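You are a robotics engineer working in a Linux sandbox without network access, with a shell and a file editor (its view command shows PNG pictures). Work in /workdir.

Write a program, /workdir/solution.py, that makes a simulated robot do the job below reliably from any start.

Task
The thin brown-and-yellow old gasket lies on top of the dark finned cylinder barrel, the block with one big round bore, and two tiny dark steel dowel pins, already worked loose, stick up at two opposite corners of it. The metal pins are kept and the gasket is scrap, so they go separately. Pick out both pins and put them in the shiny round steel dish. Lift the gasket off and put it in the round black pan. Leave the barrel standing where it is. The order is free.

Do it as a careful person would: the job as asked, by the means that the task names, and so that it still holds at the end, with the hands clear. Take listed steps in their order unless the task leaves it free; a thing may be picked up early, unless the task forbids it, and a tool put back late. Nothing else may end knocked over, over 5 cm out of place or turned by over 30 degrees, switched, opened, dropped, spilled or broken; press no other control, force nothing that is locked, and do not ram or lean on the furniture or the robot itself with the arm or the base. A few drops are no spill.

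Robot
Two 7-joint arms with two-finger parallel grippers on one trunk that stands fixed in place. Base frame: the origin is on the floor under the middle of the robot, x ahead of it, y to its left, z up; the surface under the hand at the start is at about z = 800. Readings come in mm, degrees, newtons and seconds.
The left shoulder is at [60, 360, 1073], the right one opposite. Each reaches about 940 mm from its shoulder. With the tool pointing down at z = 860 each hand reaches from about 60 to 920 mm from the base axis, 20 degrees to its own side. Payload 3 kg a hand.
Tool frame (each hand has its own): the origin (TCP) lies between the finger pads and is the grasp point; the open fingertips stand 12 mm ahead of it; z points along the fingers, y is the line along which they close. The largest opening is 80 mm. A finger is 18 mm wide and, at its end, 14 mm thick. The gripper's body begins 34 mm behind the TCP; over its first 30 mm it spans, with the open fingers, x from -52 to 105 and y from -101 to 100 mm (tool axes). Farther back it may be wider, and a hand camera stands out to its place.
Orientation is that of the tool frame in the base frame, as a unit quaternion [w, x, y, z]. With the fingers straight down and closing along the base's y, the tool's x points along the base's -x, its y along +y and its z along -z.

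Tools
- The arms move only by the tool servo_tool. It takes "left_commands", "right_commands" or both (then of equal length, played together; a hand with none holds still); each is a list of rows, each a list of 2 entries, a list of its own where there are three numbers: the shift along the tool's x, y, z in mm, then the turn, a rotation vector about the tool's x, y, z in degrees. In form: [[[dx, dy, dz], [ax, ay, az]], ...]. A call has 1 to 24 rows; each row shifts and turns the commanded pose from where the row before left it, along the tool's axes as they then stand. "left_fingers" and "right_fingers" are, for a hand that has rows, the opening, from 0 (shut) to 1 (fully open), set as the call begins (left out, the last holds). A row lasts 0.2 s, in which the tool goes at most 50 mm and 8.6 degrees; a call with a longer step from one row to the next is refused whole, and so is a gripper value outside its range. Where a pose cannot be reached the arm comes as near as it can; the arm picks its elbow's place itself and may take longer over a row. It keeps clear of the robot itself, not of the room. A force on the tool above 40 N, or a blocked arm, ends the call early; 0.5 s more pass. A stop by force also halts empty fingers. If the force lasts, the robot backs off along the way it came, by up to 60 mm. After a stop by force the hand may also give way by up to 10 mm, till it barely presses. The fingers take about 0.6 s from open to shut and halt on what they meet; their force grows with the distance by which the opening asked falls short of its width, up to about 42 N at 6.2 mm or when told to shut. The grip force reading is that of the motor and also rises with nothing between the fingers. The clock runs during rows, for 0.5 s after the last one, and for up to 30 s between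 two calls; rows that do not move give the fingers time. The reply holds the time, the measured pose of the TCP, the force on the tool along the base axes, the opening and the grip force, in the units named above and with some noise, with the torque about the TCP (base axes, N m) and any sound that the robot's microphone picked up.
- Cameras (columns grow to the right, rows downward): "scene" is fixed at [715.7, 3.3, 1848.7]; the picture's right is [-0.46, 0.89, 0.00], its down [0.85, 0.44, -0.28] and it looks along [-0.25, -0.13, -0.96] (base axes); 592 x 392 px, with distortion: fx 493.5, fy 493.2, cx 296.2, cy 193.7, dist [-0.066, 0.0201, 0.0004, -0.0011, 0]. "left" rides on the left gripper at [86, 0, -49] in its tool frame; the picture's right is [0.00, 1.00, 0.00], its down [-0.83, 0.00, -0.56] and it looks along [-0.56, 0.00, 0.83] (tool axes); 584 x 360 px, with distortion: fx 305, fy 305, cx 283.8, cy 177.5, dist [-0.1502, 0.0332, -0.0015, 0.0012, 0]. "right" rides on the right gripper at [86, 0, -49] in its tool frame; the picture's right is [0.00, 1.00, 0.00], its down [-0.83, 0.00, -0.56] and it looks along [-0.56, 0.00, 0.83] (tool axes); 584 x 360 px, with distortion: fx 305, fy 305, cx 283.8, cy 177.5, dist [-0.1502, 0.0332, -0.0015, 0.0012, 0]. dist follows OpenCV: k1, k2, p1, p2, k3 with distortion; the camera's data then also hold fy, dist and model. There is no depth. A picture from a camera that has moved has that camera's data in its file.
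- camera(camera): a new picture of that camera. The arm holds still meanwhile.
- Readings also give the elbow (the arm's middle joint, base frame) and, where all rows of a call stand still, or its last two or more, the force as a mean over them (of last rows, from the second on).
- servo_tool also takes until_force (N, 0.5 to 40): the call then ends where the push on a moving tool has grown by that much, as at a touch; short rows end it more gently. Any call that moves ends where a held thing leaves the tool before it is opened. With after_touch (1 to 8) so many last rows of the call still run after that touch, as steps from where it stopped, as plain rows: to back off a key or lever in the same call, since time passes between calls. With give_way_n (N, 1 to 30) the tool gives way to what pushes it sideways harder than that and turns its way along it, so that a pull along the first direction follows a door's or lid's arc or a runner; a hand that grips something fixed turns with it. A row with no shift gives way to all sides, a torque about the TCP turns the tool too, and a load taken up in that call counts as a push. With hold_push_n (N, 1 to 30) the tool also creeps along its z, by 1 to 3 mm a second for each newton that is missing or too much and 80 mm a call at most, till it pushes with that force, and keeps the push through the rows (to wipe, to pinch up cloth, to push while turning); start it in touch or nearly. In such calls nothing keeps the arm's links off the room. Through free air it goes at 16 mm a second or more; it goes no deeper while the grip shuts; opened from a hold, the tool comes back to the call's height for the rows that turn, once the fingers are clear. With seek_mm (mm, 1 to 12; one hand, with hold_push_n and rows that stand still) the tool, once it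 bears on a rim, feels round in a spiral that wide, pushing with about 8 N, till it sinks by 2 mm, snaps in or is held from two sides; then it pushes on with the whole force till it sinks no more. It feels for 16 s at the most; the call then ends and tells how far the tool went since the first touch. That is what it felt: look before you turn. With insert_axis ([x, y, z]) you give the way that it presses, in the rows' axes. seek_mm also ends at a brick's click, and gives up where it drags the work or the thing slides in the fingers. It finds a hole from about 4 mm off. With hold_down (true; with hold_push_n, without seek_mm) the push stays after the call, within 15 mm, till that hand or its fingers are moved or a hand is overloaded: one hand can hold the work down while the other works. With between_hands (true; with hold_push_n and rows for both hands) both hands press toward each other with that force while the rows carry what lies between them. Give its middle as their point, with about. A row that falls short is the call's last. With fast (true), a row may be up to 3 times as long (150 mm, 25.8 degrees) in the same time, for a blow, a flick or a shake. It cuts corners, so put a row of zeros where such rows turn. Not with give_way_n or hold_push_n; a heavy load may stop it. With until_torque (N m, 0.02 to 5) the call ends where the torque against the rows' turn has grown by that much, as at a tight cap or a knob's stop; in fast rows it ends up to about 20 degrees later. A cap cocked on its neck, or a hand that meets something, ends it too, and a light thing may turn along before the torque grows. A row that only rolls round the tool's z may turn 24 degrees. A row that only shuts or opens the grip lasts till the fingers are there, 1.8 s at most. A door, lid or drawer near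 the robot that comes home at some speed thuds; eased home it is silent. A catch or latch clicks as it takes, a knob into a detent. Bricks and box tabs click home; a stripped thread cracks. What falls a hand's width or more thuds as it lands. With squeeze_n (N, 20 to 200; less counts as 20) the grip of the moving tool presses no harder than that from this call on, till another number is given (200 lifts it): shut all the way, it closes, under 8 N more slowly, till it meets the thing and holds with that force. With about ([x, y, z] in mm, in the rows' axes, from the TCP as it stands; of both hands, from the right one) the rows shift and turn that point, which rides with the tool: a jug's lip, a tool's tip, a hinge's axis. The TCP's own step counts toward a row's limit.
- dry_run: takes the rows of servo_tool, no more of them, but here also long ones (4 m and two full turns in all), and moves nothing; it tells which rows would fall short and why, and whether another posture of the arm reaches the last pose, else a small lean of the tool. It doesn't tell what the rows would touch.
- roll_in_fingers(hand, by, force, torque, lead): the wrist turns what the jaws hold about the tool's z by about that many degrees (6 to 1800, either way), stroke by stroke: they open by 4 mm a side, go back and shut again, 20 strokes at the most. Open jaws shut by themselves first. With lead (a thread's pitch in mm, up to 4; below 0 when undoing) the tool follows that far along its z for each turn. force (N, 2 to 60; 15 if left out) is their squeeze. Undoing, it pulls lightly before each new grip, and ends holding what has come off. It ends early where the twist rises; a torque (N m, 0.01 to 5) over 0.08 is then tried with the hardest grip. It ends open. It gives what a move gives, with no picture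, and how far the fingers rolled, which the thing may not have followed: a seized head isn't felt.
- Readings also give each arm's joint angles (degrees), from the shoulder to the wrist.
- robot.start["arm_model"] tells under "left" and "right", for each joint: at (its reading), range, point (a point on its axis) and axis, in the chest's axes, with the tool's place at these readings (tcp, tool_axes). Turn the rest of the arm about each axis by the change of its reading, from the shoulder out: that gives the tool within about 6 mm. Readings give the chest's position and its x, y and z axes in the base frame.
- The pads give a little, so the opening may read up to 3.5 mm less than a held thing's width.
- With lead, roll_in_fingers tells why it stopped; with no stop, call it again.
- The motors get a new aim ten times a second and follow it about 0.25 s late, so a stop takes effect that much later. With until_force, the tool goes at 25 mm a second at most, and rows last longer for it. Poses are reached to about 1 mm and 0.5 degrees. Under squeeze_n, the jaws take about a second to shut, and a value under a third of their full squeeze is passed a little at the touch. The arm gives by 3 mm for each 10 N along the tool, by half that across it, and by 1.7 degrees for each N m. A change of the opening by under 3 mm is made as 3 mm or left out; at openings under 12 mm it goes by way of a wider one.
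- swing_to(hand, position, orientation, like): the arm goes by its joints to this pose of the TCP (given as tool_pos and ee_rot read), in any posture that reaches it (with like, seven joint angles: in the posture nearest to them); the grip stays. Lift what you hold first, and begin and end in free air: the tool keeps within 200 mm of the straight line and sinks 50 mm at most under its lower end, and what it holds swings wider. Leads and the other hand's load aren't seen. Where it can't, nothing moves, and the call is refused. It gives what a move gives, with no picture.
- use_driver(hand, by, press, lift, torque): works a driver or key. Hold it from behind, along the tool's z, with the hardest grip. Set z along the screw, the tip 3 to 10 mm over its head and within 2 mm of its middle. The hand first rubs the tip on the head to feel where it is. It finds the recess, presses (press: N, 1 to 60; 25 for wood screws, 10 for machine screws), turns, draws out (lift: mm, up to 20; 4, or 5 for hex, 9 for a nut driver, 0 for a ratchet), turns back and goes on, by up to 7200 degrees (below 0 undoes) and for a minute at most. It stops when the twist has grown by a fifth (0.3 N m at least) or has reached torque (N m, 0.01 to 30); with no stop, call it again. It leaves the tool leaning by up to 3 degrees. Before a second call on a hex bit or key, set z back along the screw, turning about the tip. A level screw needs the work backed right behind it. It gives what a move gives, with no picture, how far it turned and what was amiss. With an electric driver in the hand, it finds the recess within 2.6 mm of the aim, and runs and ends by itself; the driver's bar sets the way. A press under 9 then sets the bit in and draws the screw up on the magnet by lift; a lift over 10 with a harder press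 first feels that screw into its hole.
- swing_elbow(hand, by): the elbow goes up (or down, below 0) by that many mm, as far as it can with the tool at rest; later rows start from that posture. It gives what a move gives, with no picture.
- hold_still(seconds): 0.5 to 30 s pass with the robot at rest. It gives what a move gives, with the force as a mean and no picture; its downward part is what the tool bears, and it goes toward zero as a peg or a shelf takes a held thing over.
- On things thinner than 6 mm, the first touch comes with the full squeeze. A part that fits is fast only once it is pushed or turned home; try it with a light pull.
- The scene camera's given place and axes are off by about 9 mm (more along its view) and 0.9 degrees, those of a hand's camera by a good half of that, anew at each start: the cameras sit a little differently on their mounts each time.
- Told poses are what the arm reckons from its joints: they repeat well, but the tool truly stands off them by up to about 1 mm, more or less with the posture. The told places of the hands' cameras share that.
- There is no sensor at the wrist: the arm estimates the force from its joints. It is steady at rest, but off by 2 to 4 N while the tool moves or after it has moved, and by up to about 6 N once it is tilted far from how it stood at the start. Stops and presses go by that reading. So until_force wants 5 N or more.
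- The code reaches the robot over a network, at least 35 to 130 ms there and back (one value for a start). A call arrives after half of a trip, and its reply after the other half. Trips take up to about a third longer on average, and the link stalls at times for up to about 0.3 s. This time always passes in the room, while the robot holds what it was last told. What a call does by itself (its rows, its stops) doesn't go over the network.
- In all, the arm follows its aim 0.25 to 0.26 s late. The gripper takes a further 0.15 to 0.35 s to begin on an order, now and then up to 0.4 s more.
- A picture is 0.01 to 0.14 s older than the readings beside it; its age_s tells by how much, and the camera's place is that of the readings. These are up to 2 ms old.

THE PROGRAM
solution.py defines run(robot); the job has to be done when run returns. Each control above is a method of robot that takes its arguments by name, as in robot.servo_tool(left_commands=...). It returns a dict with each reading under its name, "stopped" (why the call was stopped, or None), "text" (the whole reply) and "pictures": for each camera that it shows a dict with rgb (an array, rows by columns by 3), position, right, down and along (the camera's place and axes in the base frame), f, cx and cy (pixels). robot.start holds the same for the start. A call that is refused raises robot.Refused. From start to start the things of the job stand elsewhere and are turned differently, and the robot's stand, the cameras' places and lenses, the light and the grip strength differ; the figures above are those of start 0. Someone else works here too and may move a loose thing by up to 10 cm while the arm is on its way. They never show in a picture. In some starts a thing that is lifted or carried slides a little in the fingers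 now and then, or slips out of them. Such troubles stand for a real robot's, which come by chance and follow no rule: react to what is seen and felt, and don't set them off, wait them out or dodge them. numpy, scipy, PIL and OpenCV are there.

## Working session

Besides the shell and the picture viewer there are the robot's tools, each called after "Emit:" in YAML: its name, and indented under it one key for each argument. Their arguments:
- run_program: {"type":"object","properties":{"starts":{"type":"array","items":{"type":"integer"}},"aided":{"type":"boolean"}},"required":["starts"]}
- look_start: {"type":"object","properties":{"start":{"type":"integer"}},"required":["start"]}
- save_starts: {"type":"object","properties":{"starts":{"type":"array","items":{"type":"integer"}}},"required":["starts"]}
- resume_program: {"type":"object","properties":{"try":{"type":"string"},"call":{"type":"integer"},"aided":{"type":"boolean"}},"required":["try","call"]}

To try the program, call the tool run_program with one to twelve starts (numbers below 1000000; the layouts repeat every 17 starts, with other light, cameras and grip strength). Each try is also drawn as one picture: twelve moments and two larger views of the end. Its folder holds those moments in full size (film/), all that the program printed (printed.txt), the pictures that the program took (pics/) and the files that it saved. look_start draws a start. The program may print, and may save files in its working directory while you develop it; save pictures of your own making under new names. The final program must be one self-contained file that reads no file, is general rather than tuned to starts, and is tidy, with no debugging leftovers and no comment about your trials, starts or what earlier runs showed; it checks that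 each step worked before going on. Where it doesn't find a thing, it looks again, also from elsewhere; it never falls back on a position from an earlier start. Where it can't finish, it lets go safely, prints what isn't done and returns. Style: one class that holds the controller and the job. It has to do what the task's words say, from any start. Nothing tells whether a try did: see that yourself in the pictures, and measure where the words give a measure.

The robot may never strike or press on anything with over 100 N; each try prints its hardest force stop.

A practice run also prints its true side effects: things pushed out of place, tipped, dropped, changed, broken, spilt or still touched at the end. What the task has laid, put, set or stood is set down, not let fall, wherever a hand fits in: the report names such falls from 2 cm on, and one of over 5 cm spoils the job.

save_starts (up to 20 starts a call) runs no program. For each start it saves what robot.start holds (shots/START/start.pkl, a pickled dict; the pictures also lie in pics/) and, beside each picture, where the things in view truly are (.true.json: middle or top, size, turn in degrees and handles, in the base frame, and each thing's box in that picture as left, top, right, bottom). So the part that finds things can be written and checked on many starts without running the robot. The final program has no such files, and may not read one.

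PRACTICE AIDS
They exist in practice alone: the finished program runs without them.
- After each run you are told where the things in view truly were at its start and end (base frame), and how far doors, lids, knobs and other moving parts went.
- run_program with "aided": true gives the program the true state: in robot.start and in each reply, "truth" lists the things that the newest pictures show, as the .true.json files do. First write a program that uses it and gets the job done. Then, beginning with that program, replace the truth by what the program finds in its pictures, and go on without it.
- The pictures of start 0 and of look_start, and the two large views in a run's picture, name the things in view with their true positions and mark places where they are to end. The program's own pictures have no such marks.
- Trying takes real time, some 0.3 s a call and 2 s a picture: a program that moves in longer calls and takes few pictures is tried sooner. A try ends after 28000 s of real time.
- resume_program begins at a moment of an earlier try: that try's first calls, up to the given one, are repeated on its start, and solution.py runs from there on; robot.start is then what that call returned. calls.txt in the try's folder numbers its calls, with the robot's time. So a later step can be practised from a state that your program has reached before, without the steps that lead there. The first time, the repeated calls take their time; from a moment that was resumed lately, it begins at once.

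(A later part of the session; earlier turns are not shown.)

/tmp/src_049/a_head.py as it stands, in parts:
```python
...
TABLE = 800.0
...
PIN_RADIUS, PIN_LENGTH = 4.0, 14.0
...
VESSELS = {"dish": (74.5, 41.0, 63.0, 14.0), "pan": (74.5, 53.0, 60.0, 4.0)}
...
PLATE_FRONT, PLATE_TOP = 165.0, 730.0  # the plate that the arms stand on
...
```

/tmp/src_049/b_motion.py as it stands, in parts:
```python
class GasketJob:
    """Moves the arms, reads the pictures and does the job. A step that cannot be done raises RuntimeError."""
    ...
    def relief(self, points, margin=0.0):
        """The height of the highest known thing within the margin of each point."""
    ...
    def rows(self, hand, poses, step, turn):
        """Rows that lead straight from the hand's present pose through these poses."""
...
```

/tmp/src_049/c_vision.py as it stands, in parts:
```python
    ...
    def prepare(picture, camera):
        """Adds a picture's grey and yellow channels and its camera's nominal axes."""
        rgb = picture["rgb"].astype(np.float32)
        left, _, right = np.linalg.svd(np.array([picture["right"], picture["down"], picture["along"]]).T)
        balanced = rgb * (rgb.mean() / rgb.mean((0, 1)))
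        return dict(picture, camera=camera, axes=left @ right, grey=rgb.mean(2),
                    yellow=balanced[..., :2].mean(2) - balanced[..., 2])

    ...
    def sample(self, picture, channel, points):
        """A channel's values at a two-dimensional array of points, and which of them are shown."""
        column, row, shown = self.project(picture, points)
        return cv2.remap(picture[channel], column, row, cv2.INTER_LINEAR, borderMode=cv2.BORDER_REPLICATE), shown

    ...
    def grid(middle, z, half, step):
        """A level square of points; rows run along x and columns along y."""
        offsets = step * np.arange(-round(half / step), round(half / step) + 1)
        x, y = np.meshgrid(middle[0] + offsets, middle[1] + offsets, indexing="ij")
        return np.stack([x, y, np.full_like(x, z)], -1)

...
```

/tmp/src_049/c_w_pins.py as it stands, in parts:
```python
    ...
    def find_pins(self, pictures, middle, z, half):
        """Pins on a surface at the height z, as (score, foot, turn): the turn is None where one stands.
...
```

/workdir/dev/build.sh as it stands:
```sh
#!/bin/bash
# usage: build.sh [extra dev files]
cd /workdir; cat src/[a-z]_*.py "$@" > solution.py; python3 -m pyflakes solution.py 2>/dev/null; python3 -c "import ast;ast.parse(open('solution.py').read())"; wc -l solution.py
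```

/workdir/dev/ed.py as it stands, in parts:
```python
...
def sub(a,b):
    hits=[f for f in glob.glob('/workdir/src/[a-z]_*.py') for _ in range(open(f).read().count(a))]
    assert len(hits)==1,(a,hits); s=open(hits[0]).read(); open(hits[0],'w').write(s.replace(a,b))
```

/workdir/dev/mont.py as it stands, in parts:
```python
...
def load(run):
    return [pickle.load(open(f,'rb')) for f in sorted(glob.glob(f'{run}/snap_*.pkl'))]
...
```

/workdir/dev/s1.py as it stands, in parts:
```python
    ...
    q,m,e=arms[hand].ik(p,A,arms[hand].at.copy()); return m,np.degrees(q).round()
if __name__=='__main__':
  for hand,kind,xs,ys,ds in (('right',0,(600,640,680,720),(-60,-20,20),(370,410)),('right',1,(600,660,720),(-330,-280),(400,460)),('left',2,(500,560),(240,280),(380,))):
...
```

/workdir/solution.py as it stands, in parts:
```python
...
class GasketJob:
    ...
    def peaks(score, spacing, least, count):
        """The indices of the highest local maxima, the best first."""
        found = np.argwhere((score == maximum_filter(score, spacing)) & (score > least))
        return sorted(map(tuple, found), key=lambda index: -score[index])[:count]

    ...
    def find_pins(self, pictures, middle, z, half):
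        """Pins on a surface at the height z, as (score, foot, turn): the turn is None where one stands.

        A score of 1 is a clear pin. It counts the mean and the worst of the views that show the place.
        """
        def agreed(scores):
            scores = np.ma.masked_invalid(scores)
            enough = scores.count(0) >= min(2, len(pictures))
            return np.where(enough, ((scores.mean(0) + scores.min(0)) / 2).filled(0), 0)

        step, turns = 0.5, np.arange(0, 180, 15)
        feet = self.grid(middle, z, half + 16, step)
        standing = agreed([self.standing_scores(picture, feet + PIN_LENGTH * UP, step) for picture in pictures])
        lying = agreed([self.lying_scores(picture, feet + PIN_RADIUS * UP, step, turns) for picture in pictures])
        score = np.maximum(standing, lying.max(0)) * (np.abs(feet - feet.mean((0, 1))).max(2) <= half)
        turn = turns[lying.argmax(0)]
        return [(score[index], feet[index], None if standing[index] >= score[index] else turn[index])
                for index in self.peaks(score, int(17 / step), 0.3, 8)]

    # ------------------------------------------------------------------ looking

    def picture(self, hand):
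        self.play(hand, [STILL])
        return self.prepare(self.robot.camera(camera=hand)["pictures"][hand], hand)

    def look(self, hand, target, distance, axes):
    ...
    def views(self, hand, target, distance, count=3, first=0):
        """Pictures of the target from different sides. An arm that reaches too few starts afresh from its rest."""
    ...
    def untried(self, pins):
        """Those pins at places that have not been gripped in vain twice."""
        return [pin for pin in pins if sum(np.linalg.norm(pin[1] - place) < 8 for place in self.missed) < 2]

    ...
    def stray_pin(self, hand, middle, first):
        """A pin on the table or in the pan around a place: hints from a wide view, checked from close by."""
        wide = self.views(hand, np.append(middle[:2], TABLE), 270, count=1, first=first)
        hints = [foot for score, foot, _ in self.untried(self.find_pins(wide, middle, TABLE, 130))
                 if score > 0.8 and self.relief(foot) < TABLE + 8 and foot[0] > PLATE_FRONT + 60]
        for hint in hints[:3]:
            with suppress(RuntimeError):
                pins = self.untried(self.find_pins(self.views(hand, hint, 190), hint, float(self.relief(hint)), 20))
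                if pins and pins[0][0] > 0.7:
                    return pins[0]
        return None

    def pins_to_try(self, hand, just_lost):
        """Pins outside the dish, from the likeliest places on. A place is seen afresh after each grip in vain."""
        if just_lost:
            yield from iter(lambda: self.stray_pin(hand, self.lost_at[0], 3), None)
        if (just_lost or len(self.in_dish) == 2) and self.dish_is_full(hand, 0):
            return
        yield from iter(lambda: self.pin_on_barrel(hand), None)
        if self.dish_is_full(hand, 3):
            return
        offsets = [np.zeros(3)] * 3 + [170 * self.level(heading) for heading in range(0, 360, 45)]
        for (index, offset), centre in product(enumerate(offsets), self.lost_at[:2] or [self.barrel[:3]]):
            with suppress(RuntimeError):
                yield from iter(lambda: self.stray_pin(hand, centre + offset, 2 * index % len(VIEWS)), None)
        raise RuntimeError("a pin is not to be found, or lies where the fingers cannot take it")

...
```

View /workdir/v.png

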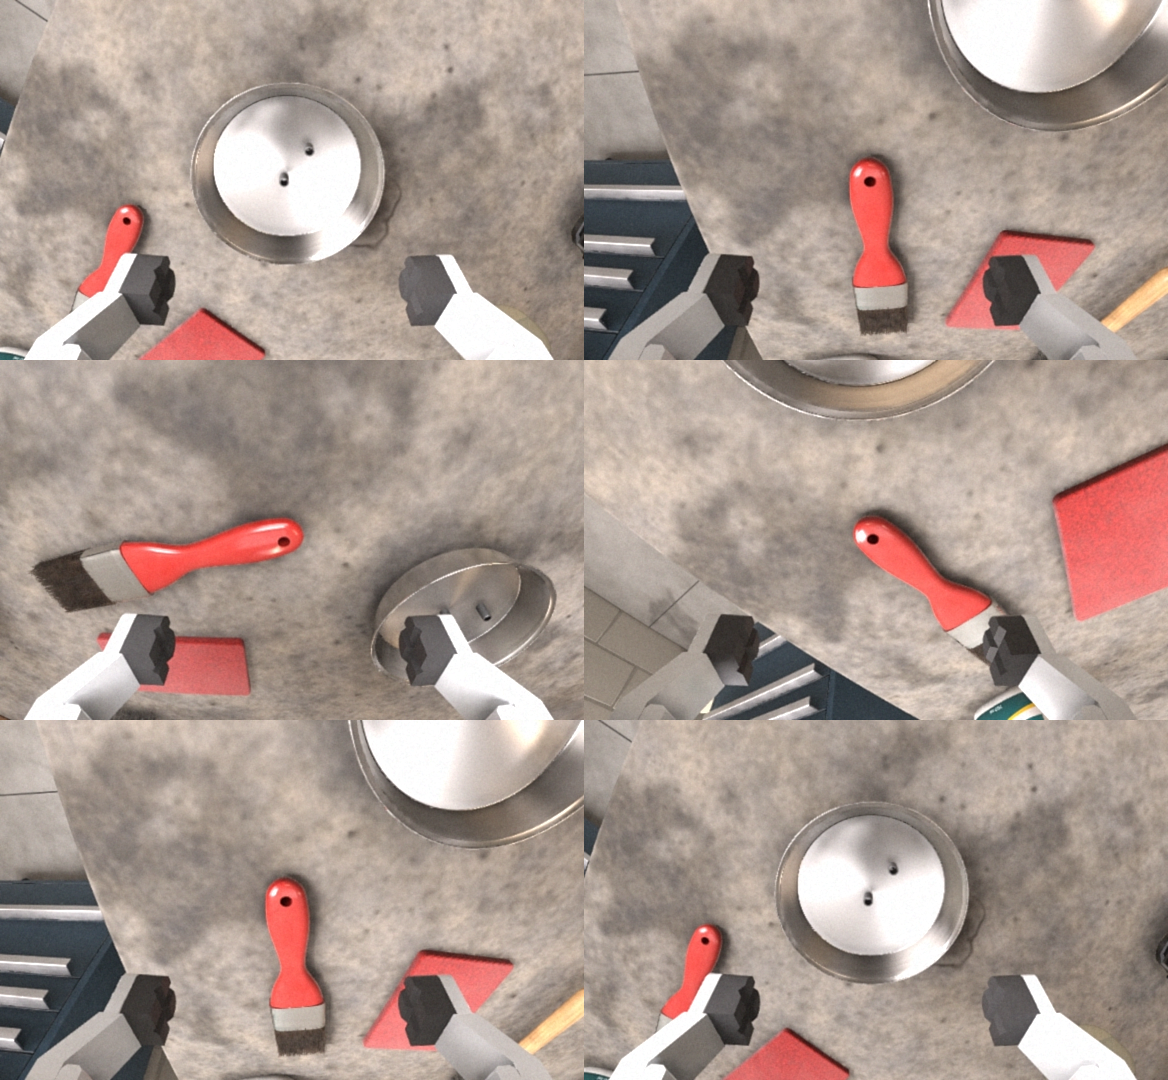

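```bash
cd /workdir && cp solution.py /tmp/solution_051.py && ls dev; cat dev/trace.py; ls runs | sed 's/_start.*//' | sort | uniq -c | tr '\n' ' '; grep -c "< stray_pin (" runs/*/log.txt | grep -v ":0" | tr '\n' ' '; nproc
```

```text
audit.py
base.py
build.sh
drops.py
e1.py
e10.py
e11.py
e12.py
e13.py
e14.py
e15.py
e16.py
e17.py
e18.py
e19.py
e2.py
e20.py
e21.py
e3.py
e4.py
e5.py
e6.py
e7.py
e8.py
e9.py
ed.py
fused.npy
gdrops.py
geo.py
gm.py
k2.py
k3.py
kin.py
m0.npy
m0.png
m12.png
m16.png
m4.png
m8.png
mont.py
mounts.pkl
moved.py
rows.pkl
s1.py
sum.sh
t1.py
t2.py
t3.py
trace.py
truth.py
v.png
v1.py
v2.py
v3.py
v4.py
v5.py
v6.py
vt.py


# ---- dev tracing
import functools, time as _time, traceback as _tb
_LOG = open('log.txt', 'w'); _D = [0]
def _f(a):
    if isinstance(a, dict): return 'pic' if 'rgb' in a else '{}'
    if isinstance(a, np.ndarray): return str(np.round(a, 1).tolist()) if a.size <= 6 else ('z' + str(np.round(a[:, 2], 2).tolist()) if a.shape == (3, 3) else 'arr%d' % len(a))
    if isinstance(a, (list, tuple)): return '(' + ','.join(_f(x) for x in (a if len(a) < 7 else list(a[:3]) + ['..%d' % len(a)] + [a[-1]])) + ')'
    if isinstance(a, (float, np.floating)): return '%.2f' % a
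    return str(a)
def _wrap(name):
    fn = getattr(GasketJob, name)
    @functools.wraps(fn)
    def w(self, *a, **k):
        short = name in ('follow', 'grip', 'reaches', 'find_pins', 'find_gasket', 'find_outline', 'find_table_edge', 'find_vessel', 'calibrate', 'picture', 'bore_hints')
        args = ' '.join(_f(x) for x in ((a[0], a[1][-1]) + a[2:] if name in ('follow', 'reaches') else a))
        if not short: _LOG.write('  ' * _D[0] + f'> {name} {args}\n')
        _D[0] += 1; t0 = _time.process_time()
        try: r = fn(self, *a, **k)
        except Exception as e:
            _LOG.write('  ' * _D[0] + f'! {name} {e!r}\n'); _LOG.flush(); raise
        finally: _D[0] -= 1
        ex = ''
        if name in ('follow', 'grip', 'swing'):
            h = a[0]; n = self.now
            ex = f" | t{n['t']} p{n[h+'_tool_pos']} F{n[h+'_contact_force']} w{n[h+'_grip_width']} {(n['stopped'] or '')[31:62]}" + (f" q{[int(x) for x in n[h+'_joint angles']]}" if name != 'grip' else '')
        if name == 'picture':
            self._n = getattr(self, '_n', 0) + 1; ex = ' #%d' % self._n
            import pickle; pickle.dump(dict(pic={k: v for k, v in r.items() if k not in ('grey', 'yellow')}, cam=a[0], mount=self.mount[a[0]], tag=''), open('snap_%03d.pkl' % self._n, 'wb'))
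        if name == 'calibrate': ex = ' mount ' + _f(self.mount[a[0][0]['camera']]); args = ''
        rr = r[:2] if name == 'find_gasket' else r[:4] if name == 'find_pins' else r
        if not (name == 'reaches' and r): _LOG.write('  ' * _D[0] + (f'{name} {args} -> ' if short else f'< {name} ') + _f(rr) + ex + (' cpu%.1f' % (_time.process_time() - t0) if name.startswith('find') else '') + '\n')
        _LOG.flush()
        return r
    setattr(GasketJob, name, w)
for _n in '''follow grip reaches swing lower picture survey see_vessel vessel_stays see_gasket inspect_barrel find_pins find_gasket find_outline find_vessel bore_hints calibrate
 pin_on_barrel dish_is_full stray_pin take_next_pin pick_pin dish_pose carry_pin place_pin move_pins holds_gasket slide_over drag_gasket bring_to_table_edge see_table_edge find_table_edge seek_gasket line_up pinch_gasket take_gasket lay_gasket gasket_in_pan move_gasket let_go'''.split():
    if hasattr(GasketJob, _n): _wrap(_n)
_play = GasketJob.play
def _p(self, hand, rows, opening=None, **o):
    r = _play(self, hand, rows, opening, **o)
    if 'hold_push_n' in o:
        n = self.now
        _LOG.write('  ' * _D[0] + f"push t{n['t']} p{n[hand+'_tool_pos']} F{n[hand+'_contact_force']} T{n[hand+'_torque']} {n['stopped']} || {n['text'][:300] if n['stopped'] else ''}\n".replace('\n', ' ') + '\n')
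    return r
GasketJob.play = _p
      1 002       1 003       1 004       1 005       3 006       1 007       1 008       1 009       6 010      12 011       1 012       1 013       1 014       8 015       2 016       6 017       6 018       8 019       1 020       1 021       1 022       4 023      12 024       1 025       1 026       1 027       1 028       1 029      10 030       1 031       1 032       1 033       1 034      10 035       1 036      12 037      12 038      12 039       8 040       6 041       1 042       1 043       1 044       1 045       1 046       5 047       3 048       3 049      12 050      12 051 runs/017_start14/log.txt:2 runs/017_start8/log.txt:1 runs/018_start22/log.txt:1 runs/019_start35/log.txt:2 runs/021_start35/log.txt:2 runs/022_start35/log.txt:1 runs/023_start0/log.txt:5 runs/023_start12/log.txt:6 runs/023_start2/log.txt:9 runs/023_start3/log.txt:2 runs/024_start50/log.txt:3 runs/024_start51/log.txt:1 runs/024_start53/log.txt:1 runs/035_start68/log.txt:1 runs/037_start85/log.txt:1 runs/037_start86/log.txt:2 runs/038_start95/log.txt:1 runs/038_start98/log.txt:3 runs/039_start107/log.txt:3 runs/039_start110/log.txt:1 runs/039_start112/log.txt:1 runs/040_start114/log.txt:1 runs/040_start116/log.txt:5 runs/040_start120/log.txt:1 runs/041_start120/log.txt:1 runs/047_start121/log.txt:2 runs/047_start123/log.txt:1 runs/049_start121/log.txt:4 runs/050_start136/log.txt:2 runs/050_start137/log.txt:1 2
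```

```bash
cd /workdir && cat dev/drops.py; cat dev/ed.py; grep -n -B12 -A2 "< stray_pin (" runs/050_start137/log.txt | cut -c1-200
```

```text
import random
class T(GasketJob):
    tests = None
    def place_pin(self, hand):
        if self.tests is None:
            b = self.barrel; g = lambda u, v: np.append(self.from_gasket(b, (u, v))[:2], TABLE)
            r = random.Random(int(self.robot.start['pictures']['scene']['rgb'].sum()))
            a = lambda: self.level(r.uniform(0, 360))
            al = [('near', g(-45.5 - 19, r.uniform(-40, 40))), ('right', g(r.uniform(-30, 40), -56 - 19)), ('left', g(r.uniform(-30, 40), 52 + 19)),
                  ('far', g(59.5 + 22, r.uniform(-40, 40))), ('dish', np.append(self.vessels['dish'][:2], TABLE) + 90 * a()),
                  ('pan', np.append(self.vessels['pan'][:2], TABLE) + 94 * self.level(r.uniform(-150, -30))), ('free', g(-150, -100))]
            r.shuffle(al); self.tests = al[:5]
        while self.tests:
            name, foot = self.tests.pop(0)
            ps = [p for p in islice(self.pin_poses(hand, foot, None), 200) if p[1][2, 2] > -0.93]
            for pos, axes in ps[:30]:
                if self.reaches(hand, self.way_over(hand, (pos + 12 * UP, axes))): break
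            else:
                print('no pose for', name); continue
            self.shift(hand, 50 * UP)
            self.travel(hand, (pos + 30 * UP, axes)); self.follow(hand, [(pos + 10 * UP, axes)], 4.0, until_force=6)
            print('drop', name, np.round(foot), 't', self.now['t'], 'held', self.holds_pin(hand))
            self.grip(hand, 26); self.shift(hand, 60 * UP)
            return False
        return super().place_pin(hand)
    def pick_pin(self, hand, foot, turn):
        r = super().pick_pin(hand, foot, turn)
        y, p, _ = Rotation.from_matrix(self.pose(hand)[1] @ np.diag([-1, 1, -1])).as_euler('ZYX', degrees=True)
        print('  pick', np.round(self.to_gasket(self.barrel, foot)), round(foot[2]), turn, r, self.now[hand + '_grip_width'], 'yaw', round(y), 'pitch', round(p))
        return r
    def move_gasket(self, hand): pass
def run(robot):
    T(robot).run()
import glob
def sub(a,b):
    hits=[f for f in glob.glob('/workdir/src/[a-z]_*.py') for _ in range(open(f).read().count(a))]
    assert len(hits)==1,(a,hits); s=open(hits[0]).read(); open(hits[0],'w').write(s.replace(a,b))
61-  > take_next_pin right True
62-    > stray_pin right [591.7, -194.3, 882.0] 3
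63-      follow right ([576.6, -204.9, 985.4],z[-0.21, -0.15, -0.97]) -> True | t49.6 p[576.6, -205.2, 985.6] F[-1.0, 0.0, 0.4] w79.9  q[9, 11, 9, 114, -6, 68, -13]
64-      picture right -> pic #9
65-      find_pins (pic) [591.7, -194.3, 882.0] 800.00 130 -> ((2.04,[593.2, -176.3, 800.0],None),(0.93,[714.2, -302.3, 800.0],90),(0.90,[498.7, -158.8, 800.0],None),(0.84,[596.2, -307.3, 800.0],None)
66-      follow right ([603.7, -188.9, 930.1],z[-0.24, 0.29, -0.93]) -> True | t54.8 p[604.1, -188.8, 929.9] F[-1.2, 0.3, 0.7] w79.9  q[9, 19, 3, 113, 21, 59, 49]
67-      picture right -> pic #10
68-      follow right ([559.0, -176.3, 927.7],z[0.0, 0.0, -1.0]) -> True | t58.2 p[559.0, -175.8, 927.7] F[-0.5, 0.7, -0.9] w79.9  q[14, 9, 6, 130, -1, 40, 21]
69-      picture right -> pic #11
70-      follow right ([587.3, -209.9, 927.7],z[0.0, 0.0, -1.0]) -> True | t62.5 p[586.9, -210.0, 927.1] F[-2.9, -0.9, -0.5] w79.9  q[4, 11, 11, 126, -3, 42, -61]
71-      picture right -> pic #12
72-      find_pins (pic,pic,pic) [593.2, -176.3, 800.0] 800.00 20 -> ((2.11,[592.7, -175.3, 800.0],None),(0.40,[584.2, -163.8, 800.0],75)) cpu0.2
73:    < stray_pin (2.11,[592.7, -175.3, 800.0],None)
74-    > pick_pin right [592.7, -175.3, 800.0] None
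75-      follow right ([592.7, -175.3, 840.7],z[0.0, 0.0, -1.0]) -> True | t67.8 p[592.8, -176.0, 841.4] F[-3.2, 0.9, -1.8] w26.0  q[8, 23, 10, 124, -8, 32, -50]
```

```bash
cd /workdir && cat > dev/tint.py <<'E'
import re,glob,pickle,sys,json,os
sys.path.insert(0,'/workdir')
exec(open('/tmp/solution_051.py').read())
class R: start={}
J=GasketJob(R())
def tint(p,foot):
    pts=J.grid(foot,foot[2]+PIN_LENGTH/2,7,1.0)
    rgb,sh=J.sample(p,'rgb',pts)
    if sh.mean()<0.5: return np.nan
    hue=lambda c:(c+10)/(c+10).sum()
    return np.linalg.norm(hue(np.median(rgb[sh],0))-hue(np.median(p['rgb'].reshape(-1,3),0)))
def crop(p,foot,txt):
    rgb,_=J.sample(p,'rgb',J.grid(foot,foot[2]+7,24,0.5)); rgb=np.ascontiguousarray(rgb[:96,:96,::-1])
    cv2.putText(rgb,txt,(1,10),0,0.35,(0,255,0)); return rgb
def mont(ims,name,w=13):
    ims=ims+[np.zeros_like(ims[0])]*(-len(ims)%w); cv2.imwrite(name,np.vstack([np.hstack(ims[i:i+w]) for i in range(0,len(ims),w)]))
if __name__=='__main__':
    ims=[]
    for log in sorted(glob.glob('runs/*/log.txt')):
        d=os.path.dirname(log); L=open(log).read().split('\n'); last=[]
        for i,l in enumerate(L):
            m=re.search(r'pic #(\d+)',l)
            if m: last.append(int(m[1]))
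            m=re.search(r'< stray_pin \(([\d.]+),(\[.*?\]),(\w+)\)',l)
            if m:
                ok=next((x.split()[-1] for x in L[i:] if '< pick_pin' in x),'?')
                foot=np.array(eval(m[2])); ts=[]
                for n in last[-4:]:
                    f=f'{d}/snap_{n:03d}.pkl'
                    if not os.path.exists(f): continue
                    s=pickle.load(open(f,'rb')); J.mount[s['cam']]=s['mount']; p=J.prepare(s['pic'],s['cam']); ts.append(tint(p,foot))
                    if len(ts)==1: p0=p
                if ts: print(d[5:],m[1],m[3],ok,np.round(ts,3)); ims.append(crop(p0,foot,f'{ts[0]:.2f} {ok[0]}'))
    mont(ims,'v.png')
E
python3 dev/tint.py
```

```text
017_start14 2.30 None False [0.004 0.007 0.006 0.004]
017_start14 2.31 None True [0.005 0.005 0.003 0.009]
017_start8 1.12 60 True [0.013 0.007 0.02  0.009]
018_start22 2.39 None True [0.012 0.014 0.01  0.012]
019_start35 1.13 90 False [0.004 0.004 0.008 0.005]
019_start35 1.19 90 False [0.001 0.009 0.005 0.003]
021_start35 1.15 90 True [0.008 0.004 0.001 0.005]
021_start35 2.44 None True [0.016 0.001 0.016 0.002]
022_start35 2.53 None True [0.002 0.006 0.005 0.006]
023_start0 1.78 None True [0.007 0.006 0.007 0.027]
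023_start0 1.35 135 False [0.013 0.035 0.016 0.016]
023_start0 1.37 135 False [0.011 0.04  0.014 0.016]
023_start0 1.23 15 False [0.006 0.003 0.012 0.007]
023_start0 1.20 15 False [0.004 0.001 0.008 0.005]
023_start12 1.80 165 False [0.007 0.012 0.01  0.007]
023_start12 1.83 165 False [0.007 0.014 0.004 0.001]
023_start12 1.00 90 True [0.011 0.013 0.014 0.013]
023_start12 2.00 0 False [0.016 0.019 0.013 0.026]
023_start12 1.96 0 True [0.019 0.017 0.019 0.023]
023_start12 1.90 None True [0.002 0.005 0.005 0.004]
023_start2 2.44 None True [0.006 0.004 0.006 0.005]
023_start2 1.17 45 True [0.016 0.018 0.024 0.014]
023_start2 1.00 120 False [0.002 0.002 0.004 0.005]
023_start2 2.25 None False [0.006 0.009 0.002 0.018]
023_start2 2.25 None False [0.003 0.011 0.007 0.015]
023_start2 1.04 105 True [0.007 0.005 0.011 0.006]
023_start2 0.94 0 False [0.006 0.004 0.003 0.009]
023_start2 1.56 None False [0.211 0.214 0.24  0.198]
023_start2 1.55 None False [0.213 0.211 0.23  0.201]
023_start3 2.24 None True [0.016 0.002 0.021 0.02 ]
023_start3 1.02 60 True [0.008 0.006 0.007 0.007]
024_start50 1.35 150 False [0.009 0.008 0.014 0.009]
024_start50 1.36 150 True [0.003 0.005 0.008 0.002]
024_start50 1.43 150 True [0.005 0.001 0.009 0.007]
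024_start51 2.52 None True [0.001 0.004 0.007 0.013]
024_start53 2.36 None True [0.003 0.005 0.002 0.004]
035_start68 2.58 None True [0.013 0.006 0.008 0.008]
037_start85 2.46 None True [0.007 0.004 0.003 0.005]
037_start86 1.11 75 False [0.012 0.008 0.021 0.01 ]
037_start86 1.10 75 True [0.016 0.002 0.013 0.001]
038_start95 2.09 None True [0.007 0.008 0.003 0.011]
038_start98 1.40 90 True [0.02  0.006 0.023 0.011]
038_start98 2.33 None True [0.005 0.006 0.001 0.005]
038_start98 2.34 None True [0.008 0.004 0.02  0.013]
039_start107 1.01 90 True [0.005 0.01  0.002 0.01 ]
039_start107 2.38 None True [0.007 0.005 0.013 0.002]
039_start107 2.36 None True [0.008 0.01  0.014 0.009]
039_start110 2.45 None True [0.001 0.004 0.015 0.008]
039_start112 0.85 75 True [0.018 0.01  0.018 0.012]
040_start114 2.51 None True [0.005 0.002 0.004 0.007]
040_start116 1.47 165 True [0.005 0.005 0.004 0.011]
040_start116 2.55 None True [0.009 0.013 0.003 0.007]
040_start116 2.55 None False [0.006 0.005 0.003 0.002]
040_start116 2.59 None True [0.003 0.003 0.009 0.004]
040_start116 1.25 30 True [0.009 0.004 0.012 0.008]
040_start120 2.25 None True [0.006 0.011 0.005 0.005]
041_start120 2.44 None True [0.002 0.005 0.015 0.01 ]
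047_start121 2.44 None True [0.003 0.004 0.001 0.004]
047_start121 1.12 90 True [0.008 0.005 0.019 0.006]
047_start123 2.34 None True [0.013 0.005 0.003 0.012]
049_start121 2.45 None False [0.002 0.003 0.005 0.003]
049_start121 2.44 None True [0.015 0.006 0.007 0.007]
049_start121 0.97 75 True [0.013 0.011 0.017 0.012]
049_start121 1.18 105 True [0.019 0.007 0.019 0.011]
050_start136 2.46 None False [0.004 0.    0.006 0.007]
050_start136 2.39 None True [0.01  0.003 0.002 0.008]
050_start137 2.11 None True [0.002 0.002 0.01  0.005]
```

View /workdir/v.png

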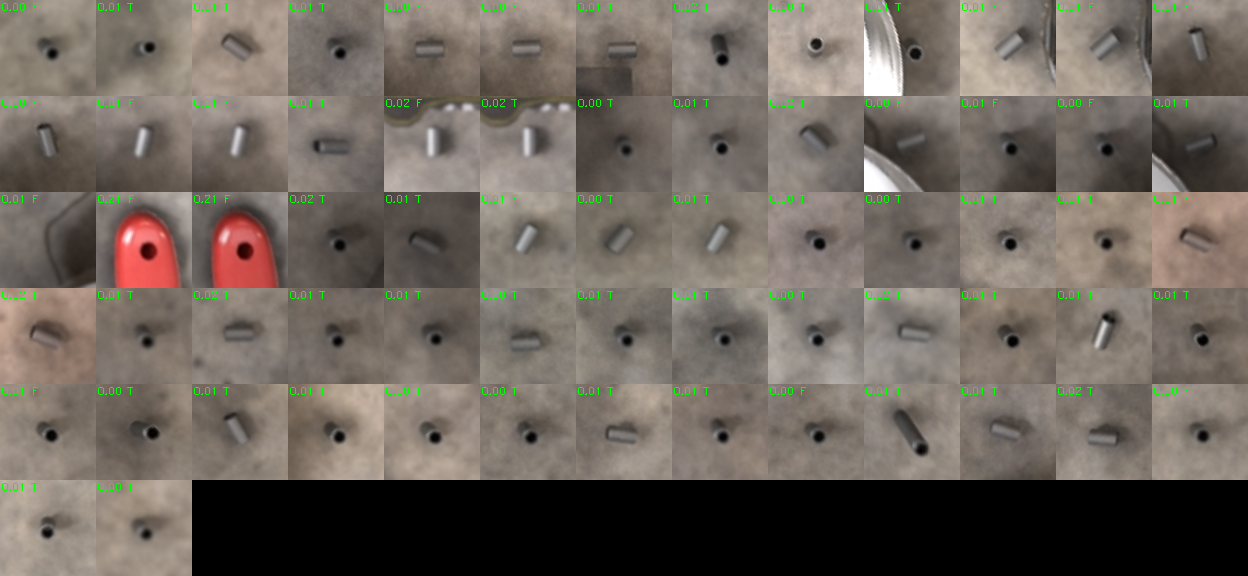

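```bash
cd /workdir && cat > dev/tint2.py <<'E'
exec(open('dev/tint.py').read().split("if __name__")[0])
ims=[];rows=[]
for d in sorted(glob.glob('runs/050_*')+glob.glob('runs/039_*')):
    L=open(d+'/log.txt').read()
    J.vessels={}
    for name in VESSELS:
        m=re.findall(r'find_vessel pic '+name+r' .*-> (\[.*?\])',L); J.vessels[name]=np.array(eval(m[-1]))
    m=re.search(r'calibrate .*?-> \((\[.*?\])',L); J.barrel=np.array(eval(m[1]))
    k=0
    for f in sorted(glob.glob(d+'/snap_*.pkl')):
        s=pickle.load(open(f,'rb'))
        if s['cam']!='right' or not 1070<s['pic']['position'][2]<1100: continue
        J.mount['right']=s['mount']; p=J.prepare(s['pic'],'right')
        for sc,foot,turn in J.find_pins([p],J.vessels['dish'],TABLE,190):
            if sc>0.8 and J.relief(foot)<TABLE+8 and foot[0]>PLATE_FRONT+60:
                rows.append((sc,crop(p,foot,f'{sc:.1f} {tint(p,foot):.2f}')))
        break
rows.sort(key=lambda r:-r[0]); print(len(rows)); mont([r[1] for r in rows[:104]],'v.png')
E
python3 dev/tint2.py
```

```text
88
```

View /workdir/v.png

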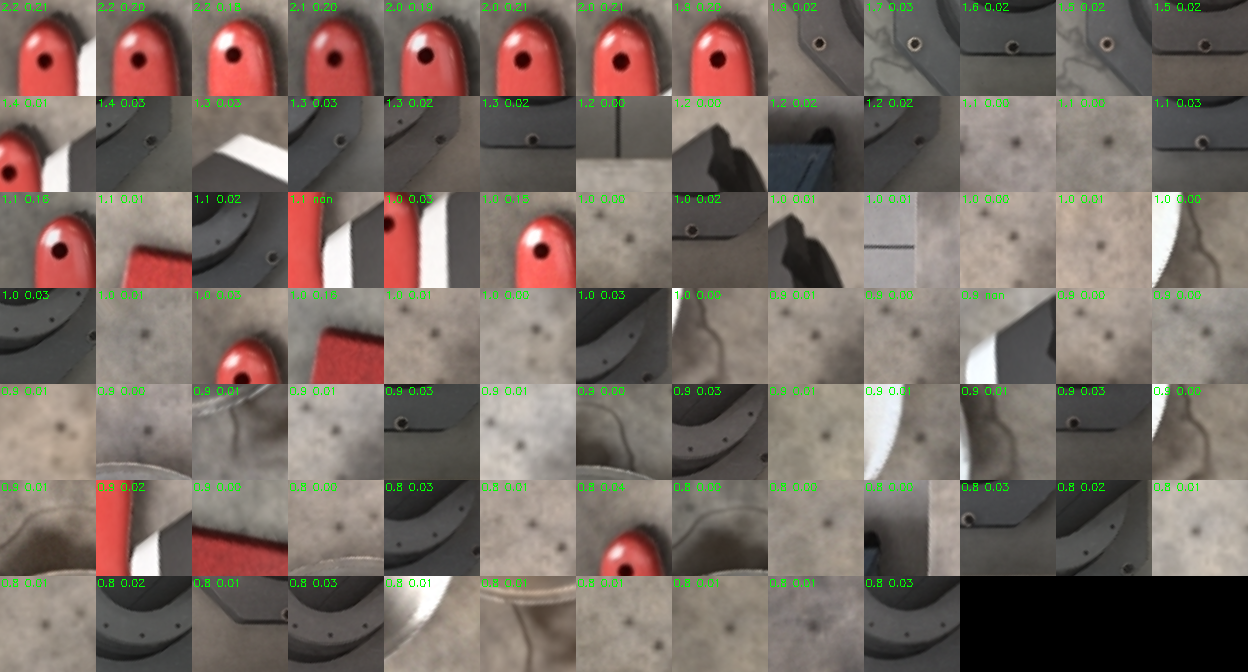

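```bash
cd /workdir && python3 - <<'E'
exec(open('dev/ed.py').read())
sub('''                for index in self.peaks(score, int(17 / step), 0.3, 8)]
''','''                for index in self.peaks(score, int(17 / step), 0.3, 8)]

    def is_coloured(self, picture, foot):
        """Whether a place differs in hue from the picture as a whole, as a hole in a painted thing does."""
        patch, _ = self.sample(picture, "rgb", self.grid(foot, foot[2] + PIN_LENGTH / 2, PIN_LENGTH / 2, 1.0))
        here, usual = (np.median(rgb, (0, 1)) + 10 for rgb in (patch, picture["rgb"]))
        return np.linalg.norm(here / here.sum() - usual / usual.sum()) > 0.1
''')
sub('''        wide = self.views(hand, np.append(middle[:2], TABLE), 270, count=1, first=first)
        hints = [foot for score, foot, _ in self.untried(self.find_pins(wide, middle, TABLE, 130))
''','''        def seen(pictures, *square):
            pins = self.untried(self.find_pins(pictures, *square))
            return [pin for pin in pins if not self.is_coloured(pictures[0], pin[1])]

        wide = self.views(hand, np.append(middle[:2], TABLE), 270, count=1, first=first)
        hints = [foot for score, foot, _ in seen(wide, middle, TABLE, 130)
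''')
sub('''pins = self.untried(self.find_pins(self.views(hand, hint, 190), hint, float(self.relief(hint)), 20))''',
    '''pins = seen(self.views(hand, hint, 190), hint, float(self.relief(hint)), 20)''')
sub('''        if just_lost:
            yield from iter(''','''        if just_lost and np.linalg.norm((self.lost_at[0] - self.vessels["dish"])[:2]) > VESSELS["dish"][0]:
            yield from iter(''')
E
dev/build.sh; awk 'length>120' solution.py; diff /tmp/solution_051.py solution.py
cat > /tmp/chk.py <<'E'
import re,glob,pickle,os,json
exec(open('solution.py').read())
class R: start={}
J=GasketJob(R())
n=0;col=[]
for log in sorted(glob.glob('runs/*/log.txt')):
    d=os.path.dirname(log); last=[]
    for l in open(log):
        m=re.search(r'pic #(\d+)',l)
        if m: last.append(int(m[1]))
        m=re.search(r'< stray_pin \(([\d.]+),(\[.*?\]),(\w+)\)',l)
        if m:
            for k in last[-3:]:
                f=f'{d}/snap_{k:03d}.pkl'
                if os.path.exists(f):
                    s=pickle.load(open(f,'rb')); J.mount[s['cam']]=s['mount']; n+=1
                    if J.is_coloured(J.prepare(s['pic'],s['cam']),np.array(eval(m[2]))): col.append((d,k))
print(n,col)
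E
python3 /tmp/chk.py; dev/build.sh dev/trace.py
```

```text
1155 solution.py
579a580,585
>     def is_coloured(self, picture, foot):
>         """Whether a place differs in hue from the picture as a whole, as a hole in a painted thing does."""
>         patch, _ = self.sample(picture, "rgb", self.grid(foot, foot[2] + PIN_LENGTH / 2, PIN_LENGTH / 2, 1.0))
>         here, usual = (np.median(rgb, (0, 1)) + 10 for rgb in (patch, picture["rgb"]))
>         return np.linalg.norm(here / here.sum() - usual / usual.sum()) > 0.1
> 
747a754,757
>         def seen(pictures, *square):
>             pins = self.untried(self.find_pins(pictures, *square))
>             return [pin for pin in pins if not self.is_coloured(pictures[0], pin[1])]
> 
749c759
<         hints = [foot for score, foot, _ in self.untried(self.find_pins(wide, middle, TABLE, 130))
---
>         hints = [foot for score, foot, _ in seen(wide, middle, TABLE, 130)
753c763
<                 pins = self.untried(self.find_pins(self.views(hand, hint, 190), hint, float(self.relief(hint)), 20))
---
>                 pins = seen(self.views(hand, hint, 190), hint, float(self.relief(hint)), 20)
760c770
<         if just_lost:
---
>         if just_lost and np.linalg.norm((self.lost_at[0] - self.vessels["dish"])[:2]) > VESSELS["dish"][0]:
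201 [('runs/023_start2', 175), ('runs/023_start2', 176), ('runs/023_start2', 177), ('runs/023_start2', 179), ('runs/023_start2', 180), ('runs/023_start2', 181)]
1202 solution.py
```

Emit:
run_program:
  starts: [141,143,144,145]

```text
start 141: the program ran to its end; ended at 672 s after 457 calls; force stops 4, the hardest at 40 N; side effects: none; picture: runs/052_start141/film.png
truly, at the start (base frame, mm): dowel pin middle [545.0, -80.0, 896.0], turned -90.0 degrees; steel parts dish middle [702.0, -373.0, 821.0], turned 74.0 degrees; dowel pin middle [515.0, -20.0, 896.0], turned -90.0 degrees; old head gasket middle [545.0, -56.0, 889.0], turned -90.0 degrees; drain pan middle [464.0, 414.0, 826.0], turned -136.0 degrees; cylinder barrel middle [540.0, -52.0, 844.0], turned -90.0 degrees; petrol bottle middle [782.0, 29.0, 843.0], turned 149.0 degrees
truly, at the end (base frame, mm): dowel pin middle [675.0, -371.0, 821.0], turned -122.0 degrees; steel parts dish middle [702.0, -373.0, 821.0], turned 74.0 degrees; dowel pin middle [705.0, -373.0, 821.0], turned -136.0 degrees; old head gasket middle [471.0, 416.0, 805.0], turned 3.0 degrees; drain pan middle [465.0, 415.0, 826.0], turned -136.0 degrees; air filter box middle [684.0, 438.0, 843.0], turned -90.0 degrees; pressure plate middle [634.0, 545.0, 812.0], turned -90.0 degrees; large spanner middle [600.0, 625.0, 804.0], turned 144.0 degrees; engine bracket middle [605.0, 648.0, 802.0], turned 144.0 degrees; medium spanner middle [592.0, 697.0, 803.0], turned 136.0 degrees
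Both pins are in the dish.
The gasket is in the pan.

start 143: the program ran to its end; ended at 247 s after 192 calls; force stops 0; side effects: none; picture: runs/052_start143/film.png
truly, at the start (base frame, mm): dowel pin middle [645.0, -80.0, 896.0], turned -90.0 degrees; steel parts dish middle [534.0, -230.0, 821.0], turned -5.0 degrees; dowel pin middle [615.0, -20.0, 896.0], turned -90.0 degrees; old head gasket middle [645.0, -56.0, 889.0], turned -90.0 degrees; drain pan middle [471.0, 220.0, 826.0], turned 12.0 degrees; cylinder barrel middle [640.0, -52.0, 844.0], turned -90.0 degrees; air filter box middle [784.0, 438.0, 843.0], turned -90.0 degrees
truly, at the end (base frame, mm): dowel pin middle [505.0, -236.0, 821.0], turned -105.0 degrees; steel parts dish middle [534.0, -230.0, 821.0], turned -5.0 degrees; dowel pin middle [536.0, -229.0, 821.0], turned -136.0 degrees; old head gasket middle [474.0, 216.0, 805.0], turned -70.0 degrees; drain pan middle [471.0, 220.0, 826.0], turned 12.0 degrees
Both pins are in the dish.
The gasket is in the pan.

start 144: the program ran to its end; ended at 254 s after 204 calls; force stops 0; side effects: none; picture: runs/052_start144/film.png
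truly, at the start (base frame, mm): dowel pin middle [595.0, -30.0, 896.0], turned -90.0 degrees; steel parts dish middle [671.0, -324.0, 821.0], turned 79.0 degrees; dowel pin middle [565.0, 30.0, 896.0], turned -90.0 degrees; old head gasket middle [595.0, -6.0, 889.0], turned -90.0 degrees; drain pan middle [502.0, 372.0, 826.0], turned -73.0 degrees; cylinder barrel middle [590.0, -2.0, 844.0], turned -90.0 degrees; air filter box middle [734.0, 488.0, 843.0], turned -90.0 degrees; bottle cap middle [897.0, 188.0, 843.0], turned 149.0 degrees; petrol bottle middle [832.0, 79.0, 843.0], turned 149.0 degrees
truly, at the end (base frame, mm): dowel pin middle [643.0, -324.0, 821.0], turned -117.0 degrees; steel parts dish middle [671.0, -324.0, 821.0], turned 79.0 degrees; dowel pin middle [674.0, -324.0, 821.0], turned -131.0 degrees; old head gasket middle [505.0, 368.0, 805.0], turned -56.0 degrees; drain pan middle [502.0, 372.0, 826.0], turned -73.0 degrees; air filter box middle [734.0, 488.0, 843.0], turned -90.0 degrees
Both pins are in the dish.
The gasket is in the pan.

start 145: the program ran to its end; ended at 257 s after 189 calls; force stops 0; side effects: none; picture: runs/052_start145/film.png
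truly, at the start (base frame, mm): dowel pin middle [645.0, -80.0, 896.0], turned -90.0 degrees; steel parts dish middle [797.0, -366.0, 821.0], turned -69.0 degrees; dowel pin middle [615.0, -20.0, 896.0], turned -90.0 degrees; old head gasket middle [645.0, -56.0, 889.0], turned -90.0 degrees; drain pan middle [545.0, 305.0, 826.0], turned 126.0 degrees; cylinder barrel middle [640.0, -52.0, 844.0], turned -90.0 degrees; air filter box middle [784.0, 438.0, 843.0], turned -90.0 degrees; pressure plate middle [734.0, 545.0, 812.0], turned -90.0 degrees
truly, at the end (base frame, mm): dowel pin middle [780.0, -336.0, 821.0], turned -118.0 degrees; steel parts dish middle [797.0, -366.0, 821.0], turned -69.0 degrees; dowel pin middle [798.0, -366.0, 821.0], turned -119.0 degrees; old head gasket middle [552.0, 301.0, 805.0], turned -59.0 degrees; drain pan middle [548.0, 305.0, 826.0], turned 126.0 degrees
Both pins are in the dish.
The gasket is in the pan.
```

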